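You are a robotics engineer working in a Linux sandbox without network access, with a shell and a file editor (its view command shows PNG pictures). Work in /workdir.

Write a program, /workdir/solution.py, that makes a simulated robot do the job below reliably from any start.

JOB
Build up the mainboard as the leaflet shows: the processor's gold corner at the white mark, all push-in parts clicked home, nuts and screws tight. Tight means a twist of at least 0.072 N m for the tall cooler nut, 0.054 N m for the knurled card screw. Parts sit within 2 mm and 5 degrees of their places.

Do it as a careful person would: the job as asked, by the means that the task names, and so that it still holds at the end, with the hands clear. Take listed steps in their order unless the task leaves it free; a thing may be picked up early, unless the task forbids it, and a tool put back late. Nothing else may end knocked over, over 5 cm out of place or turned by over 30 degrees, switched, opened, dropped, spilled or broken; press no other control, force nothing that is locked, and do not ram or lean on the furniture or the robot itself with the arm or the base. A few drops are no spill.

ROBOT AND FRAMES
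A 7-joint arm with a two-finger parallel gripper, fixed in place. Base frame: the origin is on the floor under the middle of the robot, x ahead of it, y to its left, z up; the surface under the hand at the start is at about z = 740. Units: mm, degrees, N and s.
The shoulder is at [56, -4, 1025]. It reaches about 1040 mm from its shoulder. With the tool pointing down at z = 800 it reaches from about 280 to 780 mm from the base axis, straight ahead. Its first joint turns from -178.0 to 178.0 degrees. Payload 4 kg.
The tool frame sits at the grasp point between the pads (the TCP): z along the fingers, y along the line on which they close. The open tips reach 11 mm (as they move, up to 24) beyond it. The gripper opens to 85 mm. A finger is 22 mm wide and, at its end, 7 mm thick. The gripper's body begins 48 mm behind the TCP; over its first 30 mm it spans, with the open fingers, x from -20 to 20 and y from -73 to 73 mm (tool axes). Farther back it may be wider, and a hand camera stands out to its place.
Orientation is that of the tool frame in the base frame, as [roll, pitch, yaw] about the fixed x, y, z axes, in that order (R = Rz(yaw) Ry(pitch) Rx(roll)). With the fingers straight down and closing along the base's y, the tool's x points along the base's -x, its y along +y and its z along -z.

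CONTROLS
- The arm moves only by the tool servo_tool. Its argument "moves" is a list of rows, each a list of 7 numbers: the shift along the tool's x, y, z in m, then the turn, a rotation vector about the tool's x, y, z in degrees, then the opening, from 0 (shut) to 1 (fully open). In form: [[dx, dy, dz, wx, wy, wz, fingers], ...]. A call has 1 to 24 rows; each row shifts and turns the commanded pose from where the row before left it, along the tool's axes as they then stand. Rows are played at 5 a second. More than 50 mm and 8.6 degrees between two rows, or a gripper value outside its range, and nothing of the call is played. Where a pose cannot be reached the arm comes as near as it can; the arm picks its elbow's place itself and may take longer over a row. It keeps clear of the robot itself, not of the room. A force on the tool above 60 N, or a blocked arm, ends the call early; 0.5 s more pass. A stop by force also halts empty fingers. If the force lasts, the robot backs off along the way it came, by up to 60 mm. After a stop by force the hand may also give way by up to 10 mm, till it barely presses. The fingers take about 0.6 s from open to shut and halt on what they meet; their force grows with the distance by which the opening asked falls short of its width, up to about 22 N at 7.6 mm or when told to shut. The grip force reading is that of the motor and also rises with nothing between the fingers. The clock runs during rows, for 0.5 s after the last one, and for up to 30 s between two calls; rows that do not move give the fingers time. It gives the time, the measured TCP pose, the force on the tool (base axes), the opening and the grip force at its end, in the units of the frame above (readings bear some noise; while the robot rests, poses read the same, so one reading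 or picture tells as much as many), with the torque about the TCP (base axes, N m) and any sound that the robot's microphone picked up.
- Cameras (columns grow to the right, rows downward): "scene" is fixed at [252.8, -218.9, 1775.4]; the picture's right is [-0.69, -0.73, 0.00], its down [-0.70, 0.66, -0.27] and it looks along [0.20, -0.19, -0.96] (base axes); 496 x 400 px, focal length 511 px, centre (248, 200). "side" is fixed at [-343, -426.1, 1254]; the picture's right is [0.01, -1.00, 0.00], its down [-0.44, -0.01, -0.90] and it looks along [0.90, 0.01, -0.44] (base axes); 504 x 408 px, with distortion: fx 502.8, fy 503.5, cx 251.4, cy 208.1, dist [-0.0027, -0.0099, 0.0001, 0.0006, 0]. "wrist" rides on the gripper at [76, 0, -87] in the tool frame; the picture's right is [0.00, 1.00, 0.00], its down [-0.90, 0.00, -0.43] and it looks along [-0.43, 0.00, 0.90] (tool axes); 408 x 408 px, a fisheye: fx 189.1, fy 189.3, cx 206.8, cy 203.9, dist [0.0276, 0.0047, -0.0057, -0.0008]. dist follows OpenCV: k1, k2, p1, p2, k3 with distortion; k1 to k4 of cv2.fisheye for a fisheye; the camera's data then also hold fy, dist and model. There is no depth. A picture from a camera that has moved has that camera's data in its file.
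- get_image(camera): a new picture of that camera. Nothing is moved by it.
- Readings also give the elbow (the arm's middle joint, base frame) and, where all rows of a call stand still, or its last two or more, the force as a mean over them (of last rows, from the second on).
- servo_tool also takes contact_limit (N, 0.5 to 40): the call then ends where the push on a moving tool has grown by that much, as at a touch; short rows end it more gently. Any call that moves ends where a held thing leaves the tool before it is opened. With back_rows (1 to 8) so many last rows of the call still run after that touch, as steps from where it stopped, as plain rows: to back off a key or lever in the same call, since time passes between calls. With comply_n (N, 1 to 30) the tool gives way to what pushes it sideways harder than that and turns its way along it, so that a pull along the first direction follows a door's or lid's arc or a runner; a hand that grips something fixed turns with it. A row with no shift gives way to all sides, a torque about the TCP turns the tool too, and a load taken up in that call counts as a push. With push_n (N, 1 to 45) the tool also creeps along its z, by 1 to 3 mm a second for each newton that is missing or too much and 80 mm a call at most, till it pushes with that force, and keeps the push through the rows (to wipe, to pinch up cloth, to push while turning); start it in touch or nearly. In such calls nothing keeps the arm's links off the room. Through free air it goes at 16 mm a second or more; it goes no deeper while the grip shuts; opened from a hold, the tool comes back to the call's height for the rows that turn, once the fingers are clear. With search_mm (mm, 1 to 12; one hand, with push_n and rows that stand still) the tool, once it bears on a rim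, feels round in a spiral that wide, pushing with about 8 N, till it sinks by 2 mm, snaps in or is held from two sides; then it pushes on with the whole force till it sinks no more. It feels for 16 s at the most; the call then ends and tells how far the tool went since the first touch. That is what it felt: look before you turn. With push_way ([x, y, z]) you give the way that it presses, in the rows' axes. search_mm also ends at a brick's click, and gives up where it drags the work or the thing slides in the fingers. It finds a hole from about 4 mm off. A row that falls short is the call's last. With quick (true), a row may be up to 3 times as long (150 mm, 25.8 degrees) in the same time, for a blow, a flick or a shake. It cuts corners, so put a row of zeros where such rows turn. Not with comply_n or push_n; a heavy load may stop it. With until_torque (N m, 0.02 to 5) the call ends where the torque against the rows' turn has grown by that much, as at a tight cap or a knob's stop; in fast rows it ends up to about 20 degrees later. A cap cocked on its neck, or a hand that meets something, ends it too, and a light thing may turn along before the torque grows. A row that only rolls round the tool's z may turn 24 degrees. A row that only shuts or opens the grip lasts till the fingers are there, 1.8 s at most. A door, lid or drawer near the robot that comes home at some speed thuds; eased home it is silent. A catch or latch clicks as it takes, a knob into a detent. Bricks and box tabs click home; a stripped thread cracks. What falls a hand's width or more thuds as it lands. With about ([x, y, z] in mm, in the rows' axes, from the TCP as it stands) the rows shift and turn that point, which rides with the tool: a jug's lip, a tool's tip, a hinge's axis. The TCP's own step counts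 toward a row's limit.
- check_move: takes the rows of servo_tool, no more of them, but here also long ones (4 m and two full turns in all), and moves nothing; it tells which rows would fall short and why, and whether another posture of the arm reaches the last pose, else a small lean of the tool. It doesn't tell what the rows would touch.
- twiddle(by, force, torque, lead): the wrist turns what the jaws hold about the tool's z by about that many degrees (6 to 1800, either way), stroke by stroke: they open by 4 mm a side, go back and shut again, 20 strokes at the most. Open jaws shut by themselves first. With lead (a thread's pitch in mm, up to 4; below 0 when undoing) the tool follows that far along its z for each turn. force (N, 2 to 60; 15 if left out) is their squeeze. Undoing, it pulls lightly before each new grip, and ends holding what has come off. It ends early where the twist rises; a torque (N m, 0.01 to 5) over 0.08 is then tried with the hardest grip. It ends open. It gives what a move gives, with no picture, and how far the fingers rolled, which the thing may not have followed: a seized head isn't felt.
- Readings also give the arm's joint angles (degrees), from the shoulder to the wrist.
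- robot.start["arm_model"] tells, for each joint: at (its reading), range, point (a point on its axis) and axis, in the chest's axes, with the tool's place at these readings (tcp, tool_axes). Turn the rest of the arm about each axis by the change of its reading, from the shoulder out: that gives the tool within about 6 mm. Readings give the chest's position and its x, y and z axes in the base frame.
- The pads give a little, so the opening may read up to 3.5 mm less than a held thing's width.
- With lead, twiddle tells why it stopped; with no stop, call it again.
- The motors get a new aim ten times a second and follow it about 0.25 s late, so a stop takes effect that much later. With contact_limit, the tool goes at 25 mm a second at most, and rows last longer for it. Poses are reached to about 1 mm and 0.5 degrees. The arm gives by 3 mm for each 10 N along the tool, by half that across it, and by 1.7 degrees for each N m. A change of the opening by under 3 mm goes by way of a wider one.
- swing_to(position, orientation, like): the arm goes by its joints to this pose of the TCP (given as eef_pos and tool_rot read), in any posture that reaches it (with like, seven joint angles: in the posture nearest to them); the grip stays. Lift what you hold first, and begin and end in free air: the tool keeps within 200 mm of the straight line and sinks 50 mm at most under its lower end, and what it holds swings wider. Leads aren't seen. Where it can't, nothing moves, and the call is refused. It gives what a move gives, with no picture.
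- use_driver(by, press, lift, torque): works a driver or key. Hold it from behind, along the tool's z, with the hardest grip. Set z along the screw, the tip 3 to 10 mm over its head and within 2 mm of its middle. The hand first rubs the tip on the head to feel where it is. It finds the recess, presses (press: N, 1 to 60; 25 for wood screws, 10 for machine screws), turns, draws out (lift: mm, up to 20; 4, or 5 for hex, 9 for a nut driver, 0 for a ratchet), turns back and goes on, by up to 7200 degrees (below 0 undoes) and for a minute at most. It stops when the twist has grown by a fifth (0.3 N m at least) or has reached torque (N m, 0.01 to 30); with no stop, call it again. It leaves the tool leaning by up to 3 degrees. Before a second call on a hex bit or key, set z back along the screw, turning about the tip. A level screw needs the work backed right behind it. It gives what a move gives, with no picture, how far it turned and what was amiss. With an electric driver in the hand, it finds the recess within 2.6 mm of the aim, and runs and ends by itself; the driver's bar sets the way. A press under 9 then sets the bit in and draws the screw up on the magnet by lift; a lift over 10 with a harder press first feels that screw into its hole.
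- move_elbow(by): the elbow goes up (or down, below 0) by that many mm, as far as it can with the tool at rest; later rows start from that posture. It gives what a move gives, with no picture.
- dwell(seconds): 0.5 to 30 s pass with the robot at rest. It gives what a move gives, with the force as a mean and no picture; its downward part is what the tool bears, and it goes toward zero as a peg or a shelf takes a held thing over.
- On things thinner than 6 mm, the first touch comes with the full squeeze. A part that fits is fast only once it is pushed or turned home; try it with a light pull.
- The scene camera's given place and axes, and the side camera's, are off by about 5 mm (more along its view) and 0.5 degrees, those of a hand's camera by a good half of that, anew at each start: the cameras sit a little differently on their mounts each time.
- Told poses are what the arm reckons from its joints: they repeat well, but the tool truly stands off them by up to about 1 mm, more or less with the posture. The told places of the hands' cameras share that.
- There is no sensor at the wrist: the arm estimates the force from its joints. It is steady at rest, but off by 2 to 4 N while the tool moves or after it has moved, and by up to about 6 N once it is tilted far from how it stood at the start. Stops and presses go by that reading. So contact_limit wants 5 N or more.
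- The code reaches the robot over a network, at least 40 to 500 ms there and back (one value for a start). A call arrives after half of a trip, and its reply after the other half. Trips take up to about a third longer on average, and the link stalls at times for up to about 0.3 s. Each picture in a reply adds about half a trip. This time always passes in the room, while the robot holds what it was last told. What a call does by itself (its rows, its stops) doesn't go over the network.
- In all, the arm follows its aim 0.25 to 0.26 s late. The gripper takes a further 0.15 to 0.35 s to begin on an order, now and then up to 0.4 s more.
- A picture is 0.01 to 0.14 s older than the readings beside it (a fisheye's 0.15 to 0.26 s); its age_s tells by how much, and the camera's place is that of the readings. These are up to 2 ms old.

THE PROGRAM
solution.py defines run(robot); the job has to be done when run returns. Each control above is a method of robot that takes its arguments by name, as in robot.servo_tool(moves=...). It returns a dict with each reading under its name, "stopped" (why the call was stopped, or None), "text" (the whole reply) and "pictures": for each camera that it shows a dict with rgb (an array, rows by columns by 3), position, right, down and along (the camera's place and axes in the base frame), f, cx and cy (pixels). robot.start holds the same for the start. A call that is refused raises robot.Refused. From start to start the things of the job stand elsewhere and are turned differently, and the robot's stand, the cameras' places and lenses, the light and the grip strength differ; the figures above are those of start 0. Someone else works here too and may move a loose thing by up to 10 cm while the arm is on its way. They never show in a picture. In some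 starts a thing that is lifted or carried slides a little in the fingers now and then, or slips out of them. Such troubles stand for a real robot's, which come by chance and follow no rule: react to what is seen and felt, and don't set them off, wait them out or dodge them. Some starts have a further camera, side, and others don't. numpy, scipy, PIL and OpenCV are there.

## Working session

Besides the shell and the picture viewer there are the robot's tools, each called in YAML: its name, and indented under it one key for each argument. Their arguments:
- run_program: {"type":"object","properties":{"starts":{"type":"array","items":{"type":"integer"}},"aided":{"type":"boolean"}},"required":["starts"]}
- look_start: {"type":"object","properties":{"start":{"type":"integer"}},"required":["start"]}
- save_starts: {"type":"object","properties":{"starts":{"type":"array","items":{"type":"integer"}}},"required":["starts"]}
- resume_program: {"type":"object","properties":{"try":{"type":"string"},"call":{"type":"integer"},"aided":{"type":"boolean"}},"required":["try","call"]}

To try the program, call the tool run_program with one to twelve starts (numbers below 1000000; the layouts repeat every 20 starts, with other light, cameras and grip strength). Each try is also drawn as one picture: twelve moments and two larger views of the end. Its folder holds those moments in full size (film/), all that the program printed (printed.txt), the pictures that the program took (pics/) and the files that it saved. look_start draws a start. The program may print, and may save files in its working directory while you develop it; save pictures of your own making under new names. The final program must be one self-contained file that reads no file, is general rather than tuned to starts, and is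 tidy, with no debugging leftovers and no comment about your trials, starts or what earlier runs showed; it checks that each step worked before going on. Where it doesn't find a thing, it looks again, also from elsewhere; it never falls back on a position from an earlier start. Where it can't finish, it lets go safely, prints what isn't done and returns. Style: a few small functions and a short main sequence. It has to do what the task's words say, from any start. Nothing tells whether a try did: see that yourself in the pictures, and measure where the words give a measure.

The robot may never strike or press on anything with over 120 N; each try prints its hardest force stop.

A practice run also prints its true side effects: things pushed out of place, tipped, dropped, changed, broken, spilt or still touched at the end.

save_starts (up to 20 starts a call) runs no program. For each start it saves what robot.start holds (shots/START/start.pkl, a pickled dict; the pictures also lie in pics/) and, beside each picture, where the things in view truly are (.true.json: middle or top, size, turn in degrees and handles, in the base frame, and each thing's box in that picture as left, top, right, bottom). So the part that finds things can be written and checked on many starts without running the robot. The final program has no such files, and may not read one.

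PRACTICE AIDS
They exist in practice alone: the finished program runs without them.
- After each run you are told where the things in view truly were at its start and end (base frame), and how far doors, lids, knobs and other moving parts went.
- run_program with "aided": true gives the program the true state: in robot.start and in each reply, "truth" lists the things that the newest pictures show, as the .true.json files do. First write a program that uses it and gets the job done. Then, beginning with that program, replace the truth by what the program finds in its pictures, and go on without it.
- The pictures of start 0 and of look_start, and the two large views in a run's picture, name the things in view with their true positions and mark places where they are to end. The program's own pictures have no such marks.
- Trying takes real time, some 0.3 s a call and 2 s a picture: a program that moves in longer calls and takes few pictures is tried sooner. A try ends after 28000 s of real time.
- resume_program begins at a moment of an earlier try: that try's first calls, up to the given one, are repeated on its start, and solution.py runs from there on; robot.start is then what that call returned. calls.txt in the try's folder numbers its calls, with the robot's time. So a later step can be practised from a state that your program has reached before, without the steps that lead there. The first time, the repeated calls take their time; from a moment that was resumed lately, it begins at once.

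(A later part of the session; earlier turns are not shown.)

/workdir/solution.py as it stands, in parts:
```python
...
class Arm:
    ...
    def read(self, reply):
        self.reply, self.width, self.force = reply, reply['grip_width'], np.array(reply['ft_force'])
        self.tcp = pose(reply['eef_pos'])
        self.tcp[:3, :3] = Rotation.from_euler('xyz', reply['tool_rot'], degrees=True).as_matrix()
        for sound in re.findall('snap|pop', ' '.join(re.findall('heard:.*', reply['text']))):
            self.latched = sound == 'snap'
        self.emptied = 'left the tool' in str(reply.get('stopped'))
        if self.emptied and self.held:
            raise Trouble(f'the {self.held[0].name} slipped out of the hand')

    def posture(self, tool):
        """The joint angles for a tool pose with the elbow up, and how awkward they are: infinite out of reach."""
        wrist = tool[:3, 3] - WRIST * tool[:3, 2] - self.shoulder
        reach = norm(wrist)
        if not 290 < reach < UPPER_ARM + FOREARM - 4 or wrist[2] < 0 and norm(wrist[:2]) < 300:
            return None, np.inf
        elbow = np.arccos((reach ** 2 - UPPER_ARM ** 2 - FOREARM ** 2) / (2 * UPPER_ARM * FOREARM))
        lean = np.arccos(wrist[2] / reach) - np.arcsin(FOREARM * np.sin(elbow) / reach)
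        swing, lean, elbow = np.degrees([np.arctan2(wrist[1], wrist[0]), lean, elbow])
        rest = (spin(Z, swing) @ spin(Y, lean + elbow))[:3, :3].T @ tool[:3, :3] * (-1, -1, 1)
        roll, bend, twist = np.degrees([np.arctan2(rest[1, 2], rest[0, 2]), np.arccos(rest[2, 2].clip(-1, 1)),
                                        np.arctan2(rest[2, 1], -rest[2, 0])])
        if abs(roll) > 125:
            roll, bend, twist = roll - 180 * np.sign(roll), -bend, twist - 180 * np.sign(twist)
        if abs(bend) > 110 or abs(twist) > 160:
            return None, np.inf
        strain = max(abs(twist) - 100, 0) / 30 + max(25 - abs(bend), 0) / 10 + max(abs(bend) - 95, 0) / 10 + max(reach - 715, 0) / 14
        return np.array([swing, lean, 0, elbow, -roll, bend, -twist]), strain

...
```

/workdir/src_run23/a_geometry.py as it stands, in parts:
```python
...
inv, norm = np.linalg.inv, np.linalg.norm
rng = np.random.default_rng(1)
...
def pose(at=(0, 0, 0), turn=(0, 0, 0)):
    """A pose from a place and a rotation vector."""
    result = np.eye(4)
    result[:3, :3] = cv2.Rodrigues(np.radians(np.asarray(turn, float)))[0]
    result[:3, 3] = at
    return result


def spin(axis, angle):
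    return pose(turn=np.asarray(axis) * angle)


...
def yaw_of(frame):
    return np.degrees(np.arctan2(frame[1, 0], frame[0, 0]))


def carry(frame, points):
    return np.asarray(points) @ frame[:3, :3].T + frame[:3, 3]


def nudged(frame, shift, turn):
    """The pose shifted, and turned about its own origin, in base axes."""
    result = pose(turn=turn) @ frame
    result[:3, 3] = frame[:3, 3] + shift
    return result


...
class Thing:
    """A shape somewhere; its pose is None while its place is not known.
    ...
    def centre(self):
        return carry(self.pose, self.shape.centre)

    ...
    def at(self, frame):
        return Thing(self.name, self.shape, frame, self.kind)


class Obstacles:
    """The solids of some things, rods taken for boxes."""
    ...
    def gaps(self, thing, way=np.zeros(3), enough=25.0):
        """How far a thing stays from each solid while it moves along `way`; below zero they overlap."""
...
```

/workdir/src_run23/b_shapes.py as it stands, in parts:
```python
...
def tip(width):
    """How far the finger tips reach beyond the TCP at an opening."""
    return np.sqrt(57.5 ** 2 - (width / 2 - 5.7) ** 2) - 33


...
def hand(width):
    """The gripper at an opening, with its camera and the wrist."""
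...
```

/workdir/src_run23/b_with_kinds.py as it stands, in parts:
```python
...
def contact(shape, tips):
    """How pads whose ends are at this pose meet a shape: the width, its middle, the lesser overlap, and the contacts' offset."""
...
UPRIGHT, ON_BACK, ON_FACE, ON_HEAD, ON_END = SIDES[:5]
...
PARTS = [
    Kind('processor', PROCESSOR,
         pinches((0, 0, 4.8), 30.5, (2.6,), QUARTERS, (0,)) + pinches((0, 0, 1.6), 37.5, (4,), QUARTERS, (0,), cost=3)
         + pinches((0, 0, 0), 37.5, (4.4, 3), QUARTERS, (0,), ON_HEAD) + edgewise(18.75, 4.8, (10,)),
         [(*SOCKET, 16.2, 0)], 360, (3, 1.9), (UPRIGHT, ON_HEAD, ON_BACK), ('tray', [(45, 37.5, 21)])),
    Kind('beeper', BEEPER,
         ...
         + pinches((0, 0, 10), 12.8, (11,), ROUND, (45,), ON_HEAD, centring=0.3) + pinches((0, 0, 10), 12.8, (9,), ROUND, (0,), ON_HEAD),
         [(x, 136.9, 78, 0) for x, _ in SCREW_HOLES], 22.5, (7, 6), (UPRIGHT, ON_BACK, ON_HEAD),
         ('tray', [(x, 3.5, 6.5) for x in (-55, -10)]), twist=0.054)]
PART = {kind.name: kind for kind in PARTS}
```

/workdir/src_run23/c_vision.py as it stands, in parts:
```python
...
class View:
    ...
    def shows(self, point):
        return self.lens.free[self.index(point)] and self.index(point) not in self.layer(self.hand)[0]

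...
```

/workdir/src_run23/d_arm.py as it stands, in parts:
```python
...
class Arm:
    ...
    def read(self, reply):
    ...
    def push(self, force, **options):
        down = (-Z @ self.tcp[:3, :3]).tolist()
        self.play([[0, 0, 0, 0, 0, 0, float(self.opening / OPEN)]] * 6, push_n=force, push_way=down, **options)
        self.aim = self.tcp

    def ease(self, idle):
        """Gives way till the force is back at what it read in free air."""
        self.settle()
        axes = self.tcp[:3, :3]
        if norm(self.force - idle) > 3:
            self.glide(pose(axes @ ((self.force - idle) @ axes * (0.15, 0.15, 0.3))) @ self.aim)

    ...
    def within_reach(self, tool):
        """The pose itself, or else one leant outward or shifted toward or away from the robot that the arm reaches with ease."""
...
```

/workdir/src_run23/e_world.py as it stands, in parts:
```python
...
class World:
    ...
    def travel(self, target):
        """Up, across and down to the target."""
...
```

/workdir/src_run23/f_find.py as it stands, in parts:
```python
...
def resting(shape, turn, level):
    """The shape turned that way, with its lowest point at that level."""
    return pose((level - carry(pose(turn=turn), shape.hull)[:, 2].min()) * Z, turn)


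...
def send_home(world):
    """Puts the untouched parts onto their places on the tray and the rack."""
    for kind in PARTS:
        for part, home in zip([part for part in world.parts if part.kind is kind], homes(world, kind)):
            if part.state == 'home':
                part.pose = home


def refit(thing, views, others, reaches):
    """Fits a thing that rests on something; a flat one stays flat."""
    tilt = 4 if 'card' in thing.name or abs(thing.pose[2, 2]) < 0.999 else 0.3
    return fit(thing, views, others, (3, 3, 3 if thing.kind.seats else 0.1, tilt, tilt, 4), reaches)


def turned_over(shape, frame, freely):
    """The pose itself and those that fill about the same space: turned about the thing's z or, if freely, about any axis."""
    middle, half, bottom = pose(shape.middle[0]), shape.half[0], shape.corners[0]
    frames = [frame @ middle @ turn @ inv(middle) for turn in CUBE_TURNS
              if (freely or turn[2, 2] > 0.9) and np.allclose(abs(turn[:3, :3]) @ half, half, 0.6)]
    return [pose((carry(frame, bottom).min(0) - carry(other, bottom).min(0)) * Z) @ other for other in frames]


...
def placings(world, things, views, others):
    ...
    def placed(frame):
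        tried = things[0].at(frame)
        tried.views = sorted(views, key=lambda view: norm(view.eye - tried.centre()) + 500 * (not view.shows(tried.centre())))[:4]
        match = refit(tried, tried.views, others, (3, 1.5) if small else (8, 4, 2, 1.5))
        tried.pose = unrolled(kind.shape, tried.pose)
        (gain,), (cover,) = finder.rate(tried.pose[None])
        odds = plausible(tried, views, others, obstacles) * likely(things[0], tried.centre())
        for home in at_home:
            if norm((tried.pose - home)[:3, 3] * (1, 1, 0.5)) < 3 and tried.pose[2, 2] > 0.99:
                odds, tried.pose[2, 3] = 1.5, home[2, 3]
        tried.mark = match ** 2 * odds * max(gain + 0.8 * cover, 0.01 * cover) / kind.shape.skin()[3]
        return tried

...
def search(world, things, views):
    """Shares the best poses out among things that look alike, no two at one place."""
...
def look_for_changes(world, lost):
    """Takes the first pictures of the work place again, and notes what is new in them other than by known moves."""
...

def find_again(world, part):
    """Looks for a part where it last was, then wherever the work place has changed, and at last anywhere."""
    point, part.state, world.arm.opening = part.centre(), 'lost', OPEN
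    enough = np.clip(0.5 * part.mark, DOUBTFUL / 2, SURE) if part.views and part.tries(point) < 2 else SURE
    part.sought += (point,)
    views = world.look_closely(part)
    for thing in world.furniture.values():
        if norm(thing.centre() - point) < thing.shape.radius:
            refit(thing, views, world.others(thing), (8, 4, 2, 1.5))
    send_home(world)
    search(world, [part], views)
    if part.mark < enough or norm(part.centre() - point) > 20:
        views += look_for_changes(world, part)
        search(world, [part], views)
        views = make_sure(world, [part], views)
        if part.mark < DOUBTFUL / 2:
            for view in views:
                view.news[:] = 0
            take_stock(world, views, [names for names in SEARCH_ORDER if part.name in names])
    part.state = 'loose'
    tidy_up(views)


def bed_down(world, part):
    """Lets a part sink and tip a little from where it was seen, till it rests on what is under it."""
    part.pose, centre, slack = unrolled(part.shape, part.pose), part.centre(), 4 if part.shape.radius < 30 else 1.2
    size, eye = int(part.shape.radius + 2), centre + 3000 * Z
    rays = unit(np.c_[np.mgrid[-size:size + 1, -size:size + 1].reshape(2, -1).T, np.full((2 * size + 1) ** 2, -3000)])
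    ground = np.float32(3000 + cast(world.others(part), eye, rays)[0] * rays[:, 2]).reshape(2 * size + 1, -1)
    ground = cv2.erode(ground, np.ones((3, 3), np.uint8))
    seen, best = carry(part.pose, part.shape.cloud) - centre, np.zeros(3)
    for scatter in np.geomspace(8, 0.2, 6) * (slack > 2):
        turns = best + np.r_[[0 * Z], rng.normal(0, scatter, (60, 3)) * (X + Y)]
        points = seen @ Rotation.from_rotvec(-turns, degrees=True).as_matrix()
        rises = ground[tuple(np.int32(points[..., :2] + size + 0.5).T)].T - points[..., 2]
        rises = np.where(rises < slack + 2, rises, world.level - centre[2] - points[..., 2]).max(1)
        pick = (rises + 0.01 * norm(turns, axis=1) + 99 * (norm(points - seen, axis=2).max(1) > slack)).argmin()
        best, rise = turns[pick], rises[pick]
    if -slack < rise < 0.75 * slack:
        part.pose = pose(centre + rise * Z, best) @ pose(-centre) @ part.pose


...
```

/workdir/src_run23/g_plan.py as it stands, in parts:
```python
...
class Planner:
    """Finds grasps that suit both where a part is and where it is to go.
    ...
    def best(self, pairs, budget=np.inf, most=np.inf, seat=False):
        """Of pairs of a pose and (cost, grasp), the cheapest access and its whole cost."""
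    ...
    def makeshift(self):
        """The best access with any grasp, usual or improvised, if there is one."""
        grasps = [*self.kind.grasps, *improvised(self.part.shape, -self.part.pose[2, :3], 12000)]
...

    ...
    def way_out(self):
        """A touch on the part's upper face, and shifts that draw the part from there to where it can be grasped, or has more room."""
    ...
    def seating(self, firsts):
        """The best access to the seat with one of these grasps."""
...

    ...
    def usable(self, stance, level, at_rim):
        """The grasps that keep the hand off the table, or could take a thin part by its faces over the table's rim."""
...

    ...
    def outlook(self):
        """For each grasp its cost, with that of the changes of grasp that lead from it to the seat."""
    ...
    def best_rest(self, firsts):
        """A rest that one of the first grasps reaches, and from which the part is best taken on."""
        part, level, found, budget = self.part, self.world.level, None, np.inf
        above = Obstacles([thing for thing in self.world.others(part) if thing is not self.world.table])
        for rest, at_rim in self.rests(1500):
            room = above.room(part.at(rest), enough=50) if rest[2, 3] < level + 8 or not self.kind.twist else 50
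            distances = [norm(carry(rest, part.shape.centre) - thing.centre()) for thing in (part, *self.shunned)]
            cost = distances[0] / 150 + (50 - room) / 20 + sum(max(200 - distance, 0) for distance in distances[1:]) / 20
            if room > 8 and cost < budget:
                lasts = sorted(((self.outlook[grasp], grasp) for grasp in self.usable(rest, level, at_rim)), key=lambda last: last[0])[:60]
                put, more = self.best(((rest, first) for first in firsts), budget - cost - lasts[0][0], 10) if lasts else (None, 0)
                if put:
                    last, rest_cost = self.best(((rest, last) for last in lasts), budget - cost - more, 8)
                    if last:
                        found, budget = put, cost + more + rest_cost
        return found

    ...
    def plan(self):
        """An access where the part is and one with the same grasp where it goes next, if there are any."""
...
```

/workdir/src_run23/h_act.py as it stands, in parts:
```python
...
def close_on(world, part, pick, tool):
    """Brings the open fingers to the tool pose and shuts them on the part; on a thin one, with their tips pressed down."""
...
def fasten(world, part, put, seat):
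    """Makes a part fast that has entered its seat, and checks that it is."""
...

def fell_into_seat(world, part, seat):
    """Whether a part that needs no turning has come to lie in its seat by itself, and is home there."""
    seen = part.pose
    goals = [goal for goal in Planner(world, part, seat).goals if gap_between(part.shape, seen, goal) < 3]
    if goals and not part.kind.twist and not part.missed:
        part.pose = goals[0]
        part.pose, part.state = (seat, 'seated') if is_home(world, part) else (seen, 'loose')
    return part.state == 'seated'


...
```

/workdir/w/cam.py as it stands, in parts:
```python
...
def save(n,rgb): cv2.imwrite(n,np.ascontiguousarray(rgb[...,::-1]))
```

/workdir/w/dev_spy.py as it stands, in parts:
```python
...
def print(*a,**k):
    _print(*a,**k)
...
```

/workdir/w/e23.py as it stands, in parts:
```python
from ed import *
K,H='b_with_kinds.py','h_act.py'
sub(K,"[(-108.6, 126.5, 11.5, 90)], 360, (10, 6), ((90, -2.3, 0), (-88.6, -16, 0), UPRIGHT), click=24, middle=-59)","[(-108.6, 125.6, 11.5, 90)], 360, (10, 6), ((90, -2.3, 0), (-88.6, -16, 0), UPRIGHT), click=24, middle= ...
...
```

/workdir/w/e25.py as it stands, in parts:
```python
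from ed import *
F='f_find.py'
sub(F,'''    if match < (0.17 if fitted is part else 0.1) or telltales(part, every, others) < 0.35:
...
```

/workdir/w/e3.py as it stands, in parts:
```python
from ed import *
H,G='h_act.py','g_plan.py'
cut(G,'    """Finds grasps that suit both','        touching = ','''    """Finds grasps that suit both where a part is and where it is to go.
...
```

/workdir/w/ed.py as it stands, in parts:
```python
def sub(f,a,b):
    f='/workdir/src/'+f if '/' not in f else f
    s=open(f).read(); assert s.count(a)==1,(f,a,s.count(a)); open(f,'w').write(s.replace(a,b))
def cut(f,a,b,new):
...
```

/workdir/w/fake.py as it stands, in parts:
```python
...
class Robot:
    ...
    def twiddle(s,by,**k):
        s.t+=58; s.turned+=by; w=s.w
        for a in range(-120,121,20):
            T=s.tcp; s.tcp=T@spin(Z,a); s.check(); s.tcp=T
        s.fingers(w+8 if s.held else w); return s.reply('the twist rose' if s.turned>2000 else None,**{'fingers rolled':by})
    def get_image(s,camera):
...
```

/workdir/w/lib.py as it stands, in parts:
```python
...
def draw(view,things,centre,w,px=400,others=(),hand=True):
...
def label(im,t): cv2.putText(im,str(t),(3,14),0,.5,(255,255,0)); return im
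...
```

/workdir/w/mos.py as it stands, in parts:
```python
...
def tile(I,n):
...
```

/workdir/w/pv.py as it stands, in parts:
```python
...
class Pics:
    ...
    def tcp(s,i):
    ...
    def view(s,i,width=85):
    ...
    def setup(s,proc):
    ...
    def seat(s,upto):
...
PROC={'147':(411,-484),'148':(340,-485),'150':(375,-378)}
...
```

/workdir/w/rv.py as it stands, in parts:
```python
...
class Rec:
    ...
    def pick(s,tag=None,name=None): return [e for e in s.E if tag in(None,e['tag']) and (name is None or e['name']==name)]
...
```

```bash
cd /workdir/w; export OMP_NUM_THREADS=1 OPENBLAS_NUM_THREADS=1; cat ed.py; cat > e1.py <<'E'
from ed import *
import os
os.chdir('/workdir/src')
def sub(f,a,b):
    s=open(f).read(); assert s.count(a)==1,(f,a,s.count(a)); open(f,'w').write(s.replace(a,b))
sub('g_plan.py',"""                lasts = sorted(((self.outlook[grasp], grasp) for grasp in self.usable(rest, level, at_rim)), key=lambda last: last[0])[:60]
""","""                lasts = [(self.outlook[grasp], grasp) for grasp in self.usable(rest, level, at_rim)]
                lasts = sorted(lasts, key=lambda last: last[0])[:200 if at_rim else 60]
""")
sub('f_find.py',"""def turned_over(shape""","""def nearest(views, point):
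    \"\"\"The four views that show a point best.\"\"\"
    return sorted(views, key=lambda view: norm(view.eye - point) + 500 * (not view.shows(point)))[:4]


def turned_over(shape""")
sub('f_find.py',"""        tried.views = sorted(views, key=lambda view: norm(view.eye - tried.centre()) + 500 * (not view.shows(tried.centre())))[:4]
""","""        tried.views = nearest(views, tried.centre())
""")
sub('f_find.py',"""def find_again(world, part):""","""def follow(world, furniture, views):
    \"\"\"Fits these pieces of furniture anew; one that fits poorly is also tried round about, as it may have been shifted.\"\"\"
    for thing in furniture:
        near, others = nearest(views, thing.centre()), world.others(thing)
        needed, start = refit(thing, near, others, (8, 4, 2, 1.5)) + 0.15, thing.pose
        for scatter in np.geomspace(10, 40, 48 * (needed < 0.55)):
            tried = thing.at(nudged(start, rng.normal(0, scatter, 3) * (X + Y), rng.normal(0, scatter / 6) * Z))
            match = refit(tried, near, others, (8, 4, 2, 1.5))
            if match > max(needed, 0.42):
                thing.pose, thing.views, needed = tried.pose, near, match
    send_home(world)


def find_again(world, part):""")
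sub('f_find.py',"""    for thing in world.furniture.values():
        if norm(thing.centre() - point) < thing.shape.radius:
            refit(thing, views, world.others(thing), (8, 4, 2, 1.5))
    send_home(world)
    search(world, [part], views)
""","""    follow(world, [thing for thing in world.furniture.values() if norm(thing.centre() - point) < thing.shape.radius + 15], views)
    search(world, [part], views)
""")
sub('f_find.py',"""        views += look_for_changes(world, part)
""","""        views += look_for_changes(world, part)
        follow(world, world.furniture.values(), views)
""")
sub('f_find.py',"""    size, eye = int(part.shape.radius + 2), centre + 3000 * Z
""","""    if part.name == 'memory card' and abs(part.pose[2, 2]) < 0.13:
        roll = np.degrees(np.arcsin(part.pose[2, 2] * np.sign(part.pose[2, 1])))
        part.pose = part.pose @ pose(part.shape.centre, roll * X) @ pose(-part.shape.centre)
    size, eye = int(part.shape.radius + 2), centre + 3000 * Z
""")
sub('h_act.py',"""def fell_into_seat(world, part, seat):
    \"\"\"Whether a part that needs no turning has come to lie in its seat by itself, and is home there.\"\"\"
    seen = part.pose
""","""def tighten_in_place(world, part, seat):
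    \"\"\"Grips a nut or screw that stands upright in its seat, and makes it fast there.\"\"\"
    arm, off = world.arm, inv(seat) @ part.pose
    if norm(off[:2, 3]) < 3 and -2 < off[2, 3] < 7.5 and off[2, 2] > 0.97:
        grip = Planner(world, part, pose(max(off[2, 3], 0) * Z) @ seat).seating([(grasp.cost, grasp) for grasp in part.kind.grasps])
        if grip:
            arm.opening, part.pose = grip.opening, grip.frame
            world.travel(arm.within_reach(pose(10 * Z - grip.way) @ grip.tool))
            close_on(world, part, grip, grip.tool)
            idle = arm.force
            arm.push(8)
            arm.ease(idle)
            fasten(world, part, grip, seat)


def fell_into_seat(world, part, seat):
    \"\"\"Whether a part has come to be in its seat by itself, and could be made fast there.\"\"\"
    seen = part.pose
    if part.kind.twist and seat is not None and len(part.missed) % 2 == 0:
        tighten_in_place(world, part, seat)
""")
sub('b_with_kinds.py',"22.5, (7, 6), (UPRIGHT","22.5, (7, 6.3), (UPRIGHT")
E
python3 e1.py; cat > t2.py <<'E'
from pv import *
P=Pics('023_start147'); w=P.setup(PROC['147']); B=inv(w.board.pose)
P.seat(7); t=w.parts[7]; seat=w.board.pose@pose((45,-82,12))
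for (a,b),c in (((447,453),(216,86,0)),((480,487),(450,-130,0)),((766,772),(400,-40,0))):
    t.pose=w.board.pose@pose(c,ON_BACK); t.state='lost'; t.sought=(t.centre(),)
    V=[P.view(a),P.view(b)]
    search(w,[t],V); t.state='loose'; bed_down(w,t); print(a,round(t.mark,2),carry(B,t.centre()),(B@t.pose)[:3,:3].round(2).tolist())
    t0=time.time(); pick,put=Planner(w,t,seat,()).plan()
    if pick:
        T=B@pick.tool; print('  pick',pick.grasp.width,pick.cost,T[:3,3],'z',T[:3,2],'y',T[:3,1],'contact',np.array(contact(t.shape,pick.grasp.tool@pose(tip(pick.grasp.width)*Z))))
        T=B@put.tool; print('  put',put.cost,T[:3,3],'z',T[:3,2],time.time()-t0)
        t.pose=put.frame; bed_down(w,t); t0=time.time(); pick,put=Planner(w,t,seat,()).plan()
        T=B@pick.tool; print('  pick',pick.grasp.width,pick.cost,T[:3,3],'z',T[:3,2],'y',T[:3,1])
        T=B@put.tool; print('  put',put.seat,put.cost,T[:3,3],'z',T[:3,2],time.time()-t0)
    else: print('  none')
E
(time python3 t2.py) 2>&1
```

```text
def sub(f,a,b):
    f='/workdir/src/'+f if '/' not in f else f
    s=open(f).read(); assert s.count(a)==1,(f,a,s.count(a)); open(f,'w').write(s.replace(a,b))
def cut(f,a,b,new):
    f='/workdir/src/'+f if '/' not in f else f
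    s=open(f).read(); i=s.index(a); j=s.index(b,i) if b else len(s); open(f,'w').write(s[:i]+new+s[j:])
447 0.21 [215.26  87.36  16.54] [[0.95, 0.0, 0.32], [0.32, 0.0, -0.95], [-0.01, 1.0, 0.0]]
  pick 30.0 1.0299093082663657 [215.37  87.41  39.88] z [-0. -0. -1.] y [ 0.32 -0.95  0.  ] contact [30.  -0.   1.2  0. ]
  put 0.9999999999999787 [ 264.24 -218.27   25.25] z [-0. -0. -1.] 10.14038872718811
  pick 3.6 1.41279039897186 [ 264.25 -249.63    2.02] z [-0.  1. -0.] y [0. 0. 1.]
  put True 1.4266510958377019 [ 45.   -82.    58.37] z [ 0.  0. -1.] 0.35221099853515625
480 0.17 [ 450.65 -124.86    1.01] [[0.98, 0.01, -0.18], [-0.18, -0.0, -0.98], [-0.01, 1.0, 0.0]]
  pick 30.0 0.9867511518974766 [ 450.82 -124.89   25.35] z [-0.01  0.   -1.  ] y [-0.18 -0.98  0.  ] contact [30.  -0.   0.2  0. ]
  put 0.6666666666666478 [ 463.78 -218.21   26.24] z [-0. -0. -1.] 7.221999168395996
  pick 3.6 1.41279039897186 [ 463.79 -249.58    2.01] z [-0.  1. -0.] y [-0. -0. -1.]
  put True 1.4148223048924384 [ 45.   -82.    58.37] z [ 0.  0. -1.] 0.36669230461120605
766 0.17 [422.13 -11.72   0.82] [[0.99, 0.01, -0.11], [-0.11, -0.0, -0.99], [-0.01, 1.0, 0.0]]
  pick 30.0 1.9054996634054766 [422.28 -11.73  25.17] z [-0.01  0.   -1.  ] y [-0.11 -0.99  0.  ] contact [30.  -0.   0.2  0. ]
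  put 0.6666666666666603 [ 425.16 -218.22   26.24] z [-0. -0. -1.] 7.5329906940460205
  pick 3.6 1.4127903989719168 [ 425.16 -249.59    2.01] z [-0.  1. -0.] y [-0. -0. -1.]
  put True 1.4148223048924384 [ 45.   -82.    58.37] z [ 0.  0. -1.] 0.3617575168609619

real	0m33.889s
user	0m33.691s
sys	0m0.157s
```

```bash
cd /workdir/w; export OMP_NUM_THREADS=1 OPENBLAS_NUM_THREADS=1; python3 - <<'E'
from ed import *
sub('f_find.py',"and abs(part.pose[2, 2]) < 0.13:","and abs(part.pose[2, 2]) < 0.13 * abs(part.pose[2, 1]):")
E
cat > t3.py <<'E'
from pv import *
P=Pics('023_start148'); w=P.setup(PROC['148']); B=inv(w.board.pose); P.seat(15)
th=w.furniture['tray']; first=th.pose
def show(t): return (B@t.pose)[:3,3].round(1),round(yaw_of(B@t.pose),1)
S=[i for i in P.ids if 636<=i<=682]
t=w.parts[15]; t.pose=w.board.pose@pose((166,-19,0)); t.state='lost'; t.sought=(t.centre(),)
for name,ids in (('627',(627,633)),('survey',[627,633]+S),('685',(685,691)),('last',P.ids[-2:])):
    V=[P.view(i) for i in ids]; th.pose=first; t0=time.time()
    follow(w,w.furniture.values() if name=='survey' else [th],V); print(name,[show(x) for x in w.furniture.values()],round(time.time()-t0,1))
th.pose=first; V=[P.view(i) for i in [627,633]+S]; follow(w,[th],V)
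search(w,[t],V+[P.view(685),P.view(691)]); t.state='loose'; bed_down(w,t); print(t.mark,carry(B,t.centre()),(B@t.pose)[:3,2])
for k in range(2):
    t0=time.time(); pl=Planner(w,t,w.board.pose@pose((-54.7,136.9,78)),()); pick,put=pl.plan()
    if not pick:
        pick=Planner(w,t).makeshift(); way=Planner(w,t).way_out(); print('no plan; makeshift',bool(pick),'way',way and np.array(way[1]),time.time()-t0)
    if pick:
        O=Obstacles(w.others(t)); g=O.gaps(Thing('',hand(round(pick.opening)),pick.tool)); o=np.argsort(g)[:3]
        print('w',pick.grasp.width,pick.opening,'cost',pick.cost,'tool',carry(B,pick.tool[:3,3]),(B@pick.tool)[:3,2],(B@pick.tool)[:3,1],[(O.owner[i].name,g[i].round(1)) for i in o],time.time()-t0); t.missed+=(pick.grasp,)
ims=[draw(P.view(i),[t,th,w.board],t.centre(),90,400) for i in (633,694)]
P=Pics('023_start150'); w=P.setup(PROC['150']); B=inv(w.board.pose); P.seat(14)
t=w.parts[14]; x,y,z,_=t.kind.seats[0]; seat=w.board.pose@pose((x,y,z))
for a,b in [(645,651)]+[(P.ids[k],P.ids[k+1]) for k in range(len(P.ids)-1) if P.ids[k]>651 and all(norm((inv(seat)@P.tcp(i))[:2,3])<70 and (inv(seat)@P.tcp(i))[2,2]>-0.93 for i in P.ids[k:k+2])]:
    t.pose=pose(22*Z)@seat; t.state='lost'; t.sought=(t.centre(),); V=[P.view(a),P.view(b)]
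    search(w,[t],V); t.state='loose'; off=inv(seat)@t.pose; print(a,b,round(t.mark,3),off[:3,3],off[:3,2])
    if len(ims)<6: ims.append(label(draw(V[0],[t],t.centre(),70,400),a))
t.pose=pose(5*Z)@seat
grip=Planner(w,t,pose(5*Z)@seat).seating([(g.cost,g) for g in t.kind.grasps]); print(grip.opening,grip.way,(inv(seat)@grip.tool).round(2),grip.cost)
save('t.png',tile(ims,3))
E
cat > t4.py <<'E'
from pv import *
P=Pics('023_start147'); w=P.setup(PROC['147']); B=inv(w.board.pose)
seats=[q for k in PARTS for q in k.seats]
for n,turns in ((0,[ON_HEAD]),(2,[ON_HEAD]),(5,[ON_FACE]),(12,PART['network card'].stances[:2]),(13,PART['graphics card'].stances[:2])):
  for turn in turns:
    for p in w.parts: p.pose=None; p.state='loose'
    P.seat(n); t=w.parts[n]; x,y,z,a=seats[n]; seat=w.board.pose@pose((x,y,z),a*Z)
    fr=spin(Z,30)@resting(t.shape,turn,0); fr[:2,3]+=np.array((-290,-100))-carry(fr,t.shape.centre)[:2]; t.pose=w.board.pose@fr
    out=[]
    for k in range(4):
        t0=time.time(); pick,put=Planner(w,t,seat,()).plan()
        if not pick: out.append('none'); break
        out.append(f"w{pick.grasp.width:.0f} -> {'SEAT' if put.seat else carry(B@put.frame,t.shape.centre).round()} {time.time()-t0:.0f}s")
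        if put.seat: break
        t.pose=put.frame
    print(t.name,turn,out,flush=True)
E
(time python3 t4.py) > t4.out 2>&1 & (time python3 t3.py) 2>&1; wait; cat t4.out
```

```text
627 [(array([235. , -69.9,  -0.3]), np.float64(-6.1)), (array([274.5,  93.4,  -0.2]), np.float64(10.7)), (array([-221. ,   70.8,   -0.3]), np.float64(-4.8))] 1.9
survey [(array([234.7, -69.8,  -0.3]), np.float64(-6.0)), (array([274.1,  93.5,  -0.3]), np.float64(10.6)), (array([-220.6,   70.7,   -0.4]), np.float64(-4.7))] 3.9
685 [(array([235. , -69.8,  -0.4]), np.float64(-6.1)), (array([274.1,  93.5,  -0.3]), np.float64(10.6)), (array([-220.6,   70.7,   -0.4]), np.float64(-4.7))] 1.5
last [(array([255.7, -72.2,  -0.4]), np.float64(-6.9)), (array([274.1,  93.5,  -0.3]), np.float64(10.6)), (array([-220.6,   70.7,   -0.4]), np.float64(-4.7))] 1.6
0.1295327117344154 [150.08 -13.11   6.44] [-0.95 -0.33  0.01]
w 12.8 24.8 cost 0.7821514132299519 tool [144.63 -14.98  31.73] [-0.48 -0.17 -0.86] [ 0.33 -0.95  0.  ] [('board', np.float64(2.4)), ('board', np.float64(2.5)), ('board', np.float64(2.7))] 1.8142683506011963
w 12.8 24.8 cost 3.282151413229952 tool [144.63 -14.98  31.73] [-0.48 -0.17 -0.86] [ 0.33 -0.95  0.  ] [('board', np.float64(2.4)), ('board', np.float64(2.5)), ('board', np.float64(2.7))] 1.8390464782714844
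645 651 0.099 [-0.69 -0.41  5.08] [0.01 0.03 1.  ]
708 714 0.12 [0.18 0.89 5.52] [-0.03 -0.02  1.  ]
731 737 0.035 [-0.56  4.97  7.89] [ 0.04 -0.35  0.94]
793 799 0.11 [-1.18 -0.75  5.42] [0.04 0.05 1.  ]
799 802 0.092 [3.17 0.45 4.27] [-0.15 -0.01  0.99]
802 820 0.069 [3.55 1.89 5.78] [-0.23 -0.09  0.97]
820 826 0.038 [2.29 2.85 8.  ] [-0.2  -0.22  0.95]
881 887 0.133 [ 0.97 -0.73  5.23] [-0.08  0.05  1.  ]
887 890 0.054 [ 6.74  0.46 29.18] [-0.1  -0.03 -0.99]
890 905 0.082 [3.57 1.27 6.01] [-0.25 -0.06  0.97]
905 911 0.096 [1.65 1.78 5.66] [-0.14 -0.07  0.99]
911 915 0.041 [ 6.76  1.56 29.44] [-0.11 -0.07 -0.99]
915 930 0.061 [ 0.8  -0.49  5.08] [-0.08  0.06  1.  ]
930 936 0.107 [0.4  0.02 5.08] [-0.05  0.03  1.  ]
1122 1128 0.1 [ 2.5  -0.23  5.01] [-0.16  0.02  0.99]
1183 1189 0.127 [0.96 1.66 5.7 ] [-0.09 -0.08  0.99]
1189 1192 0.071 [2.89 0.59 3.64] [-0.1  -0.03  0.99]
1192 1207 0.094 [ 0.56 -0.86  5.08] [-0.07  0.06  1.  ]
1207 1213 0.112 [ 0.38 -0.02  5.33] [-0.04  0.01  1.  ]
1236 1242 0.135 [-0.29  0.06  5.43] [0.   0.01 1.  ]
1242 1254 0.147 [3.61 0.15 7.01] [-0.26  0.01  0.97]
1254 1260 0.083 [0.39 1.32 5.18] [-0.05 -0.06  1.  ]
1260 1263 0.082 [ 2.79 -0.22  3.29] [-0.1   0.01  0.99]
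1263 1278 0.073 [-0.43  0.62  4.66] [-0.01 -0.03  1.  ]
1278 1284 0.137 [ 2.92 -0.18  5.52] [-0.17  0.02  0.98]
24.8 [ -0.    -0.01 -35.  ] [[-1.   0.   0.   0. ]
 [-0.   1.  -0.   0. ]
 [-0.  -0.  -1.  41.5]
 [ 0.   0.   0.   1. ]] 0.3076923076923077

real	1m1.106s
user	0m56.825s
sys	0m3.188s
processor (180, 0, 0) ['w38 -> [-345. -218.    2.] 2s', 'w5 -> [-372. -218.    2.] 1s', 'w30 -> SEAT 0s']
coin cell (180, 0, 0) ['w20 -> [-344. -221.    2.] 6s', 'w3 -> [-368. -221.    2.] 1s', 'w20 -> SEAT 0s']
memory card (-90, 0, 0) ['w30 -> [-289. -218.    2.] 9s', 'w4 -> SEAT 0s']
network card (90, -2.3, 0) ['w16 -> [-333. -212.    8.] 1s', 'w2 -> SEAT 0s']
network card (-88.6, -16, 0) ['w54 -> [-333. -212.    4.] 3s', 'w2 -> SEAT 0s']
graphics card (90, -1.3, 0) ['w38 -> [-291. -212.    8.] 2s', 'w13 -> SEAT 0s']
graphics card (-90, -1.8, 0) ['w64 -> [-305. -212.    8.] 2s', 'w13 -> SEAT 0s']

real	0m29.620s
user	0m28.632s
sys	0m0.087s
```

View /workdir/w/t.png

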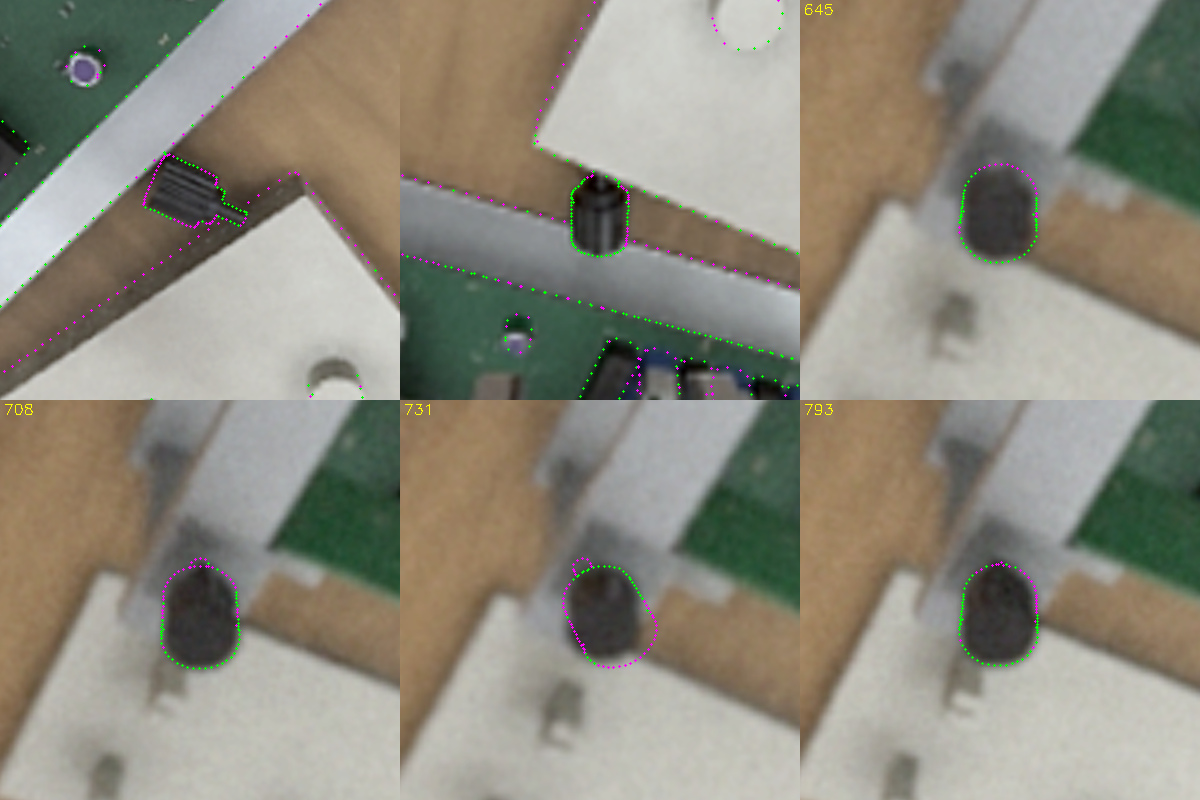

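```bash
cd /workdir/w; export OMP_NUM_THREADS=1 OPENBLAS_NUM_THREADS=1; python3 - <<'E'
from ed import *
cut('h_act.py','def tighten_in_place','def fell_into_seat','''def tighten_in_place(world, part, seat):
    """Grips a nut or screw that stands upright in its seat, and makes it fast there."""
    arm, off = world.arm, carry(inv(seat), part.centre()) - part.shape.centre
    if norm(off[:2]) < 3.5 and -2.5 < off[2] < 8 and part.pose[2, 2] > 0.9:
        standing = pose(np.clip(off[2], 0, 5.5) * Z) @ seat
        grip = Planner(world, part, standing).seating([(grasp.cost, grasp) for grasp in part.kind.grasps])
        if grip:
            arm.opening, part.pose = grip.opening, grip.frame
            world.travel(arm.within_reach(pose(10 * Z - grip.way) @ grip.tool))
            idle = arm.force
            close_on(world, part, grip, grip.tool)
            arm.push(8)
            arm.ease(idle)
            fasten(world, part, grip, seat)


''')
E
cat > t3.py <<'E'
from pv import *
P=Pics('023_start150'); w=P.setup(PROC['150']); B=inv(w.board.pose); P.seat(14)
t=w.parts[14]; x,y,z,_=t.kind.seats[0]; seat=w.board.pose@pose((x,y,z))
class R:
    class Refused(Exception): pass
    def __init__(s): s.T=P.tcp(651); s.g=85; s.log=[]
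    def rep(s,stopped=None):
        return {'eef_pos':s.T[:3,3],'tool_rot':Rotation.from_matrix(s.T[:3,:3]).as_euler('xyz',degrees=True),'grip_width':s.g,'ft_force':[0,0,0],'text':'','stopped':stopped,'joint angles':w.arm.posture(s.T)[0]}
    def servo_tool(s,moves,**o):
        for r in moves: s.T=s.T@pose(np.array(r[:3])*1000,r[3:6]); s.g=max(r[6]*85,12.2)
        print('servo',len(moves),o,(inv(seat)@s.T)[:3,3],round(s.g,1)); return s.rep()
    def dwell(s,seconds): return s.rep()
    def swing_to(s,position,orientation,like):
        s.T=pose(position); s.T[:3,:3]=Rotation.from_euler('xyz',orientation,degrees=True).as_matrix(); print('swing'); return s.rep()
    def twiddle(s,**o): print('twiddle',o); s.g=20; return s.rep('the twist rose')
r=R(); w.arm.robot=r; w.arm.read(r.rep()); w.arm.aim=w.arm.tcp
t.pose=pose(22*Z)@seat; t.state='lost'; t.sought=(t.centre(),); search(w,[t],[P.view(731),P.view(737)]); t.state='loose'
print(fell_into_seat(w,t,seat),t.state,w.arm.held)
E
python3 t3.py; cd ..; python3 w/build.py; python3 -c "import solution"; python3 -m pyflakes solution.py 2>&1 | head; diff runs/023_start147/solution.py solution.py; awk 'length>140' solution.py | wc -l
```

```text
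servo 6 {} [ 0.    0.   86.73] 24.8
servo 1 {} [ 0.    0.   76.73] 24.8
servo 1 {'contact_limit': 9} [ 0.    0.   41.73] 24.8
servo 3 {} [ 0.    0.   41.73] 12.2
servo 6 {'push_n': 8, 'push_way': [0.00014864855045306372, -9.99135218090552e-05, 0.9999999839604484]} [ 0.    0.   41.73] 12.2
twiddle {'by': 1300, 'force': 15, 'torque': 0.09179999999999999, 'lead': 0.5}
servo 3 {} [ 0.    0.   41.73] 24.8
servo 1 {} [ 0.    0.   76.72] 24.8
True seated None
python3.13: No module named pyflakes
561c561
<          [(x, 136.9, 78, 0) for x, _ in SCREW_HOLES], 22.5, (7, 6), (UPRIGHT, ON_BACK, ON_HEAD),
---
>          [(x, 136.9, 78, 0) for x, _ in SCREW_HOLES], 22.5, (7, 6.3), (UPRIGHT, ON_BACK, ON_HEAD),
1258a1259,1263
> def nearest(views, point):
>     """The four views that show a point best."""
>     return sorted(views, key=lambda view: norm(view.eye - point) + 500 * (not view.shows(point)))[:4]
> 
> 
1372c1377
<         tried.views = sorted(views, key=lambda view: norm(view.eye - tried.centre()) + 500 * (not view.shows(tried.centre())))[:4]
---
>         tried.views = nearest(views, tried.centre())
1473a1479,1491
> def follow(world, furniture, views):
>     """Fits these pieces of furniture anew; one that fits poorly is also tried round about, as it may have been shifted."""
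>     for thing in furniture:
>         near, others = nearest(views, thing.centre()), world.others(thing)
>         needed, start = refit(thing, near, others, (8, 4, 2, 1.5)) + 0.15, thing.pose
>         for scatter in np.geomspace(10, 40, 48 * (needed < 0.55)):
>             tried = thing.at(nudged(start, rng.normal(0, scatter, 3) * (X + Y), rng.normal(0, scatter / 6) * Z))
>             match = refit(tried, near, others, (8, 4, 2, 1.5))
>             if match > max(needed, 0.42):
>                 thing.pose, thing.views, needed = tried.pose, near, match
>     send_home(world)
> 
> 
1480,1483c1498
<     for thing in world.furniture.values():
<         if norm(thing.centre() - point) < thing.shape.radius:
<             refit(thing, views, world.others(thing), (8, 4, 2, 1.5))
<     send_home(world)
---
>     follow(world, [thing for thing in world.furniture.values() if norm(thing.centre() - point) < thing.shape.radius + 15], views)
1486a1502
>         follow(world, world.furniture.values(), views)
1499a1516,1518
>     if part.name == 'memory card' and abs(part.pose[2, 2]) < 0.13 * abs(part.pose[2, 1]):
>         roll = np.degrees(np.arcsin(part.pose[2, 2] * np.sign(part.pose[2, 1])))
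>         part.pose = part.pose @ pose(part.shape.centre, roll * X) @ pose(-part.shape.centre)
1751c1770,1771
<                 lasts = sorted(((self.outlook[grasp], grasp) for grasp in self.usable(rest, level, at_rim)), key=lambda last: last[0])[:60]
---
>                 lasts = [(self.outlook[grasp], grasp) for grasp in self.usable(rest, level, at_rim)]
>                 lasts = sorted(lasts, key=lambda last: last[0])[:200 if at_rim else 60]
2028a2049,2064
> def tighten_in_place(world, part, seat):
>     """Grips a nut or screw that stands upright in its seat, and makes it fast there."""
>     arm, off = world.arm, carry(inv(seat), part.centre()) - part.shape.centre
>     if norm(off[:2]) < 3.5 and -2.5 < off[2] < 8 and part.pose[2, 2] > 0.9:
>         standing = pose(np.clip(off[2], 0, 5.5) * Z) @ seat
>         grip = Planner(world, part, standing).seating([(grasp.cost, grasp) for grasp in part.kind.grasps])
>         if grip:
>             arm.opening, part.pose = grip.opening, grip.frame
>             world.travel(arm.within_reach(pose(10 * Z - grip.way) @ grip.tool))
>             idle = arm.force
>             close_on(world, part, grip, grip.tool)
>             arm.push(8)
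>             arm.ease(idle)
>             fasten(world, part, grip, seat)
> 
> 
2030c2066
<     """Whether a part that needs no turning has come to lie in its seat by itself, and is home there."""
---
>     """Whether a part has come to be in its seat by itself, and could be made fast there."""
2031a2068,2069
>     if part.kind.twist and seat is not None and len(part.missed) % 2 == 0:
>         tighten_in_place(world, part, seat)
4
```

```bash
cd /workdir; rm -rf src_run24; cp -r src src_run24
```

```text
(no output)
```

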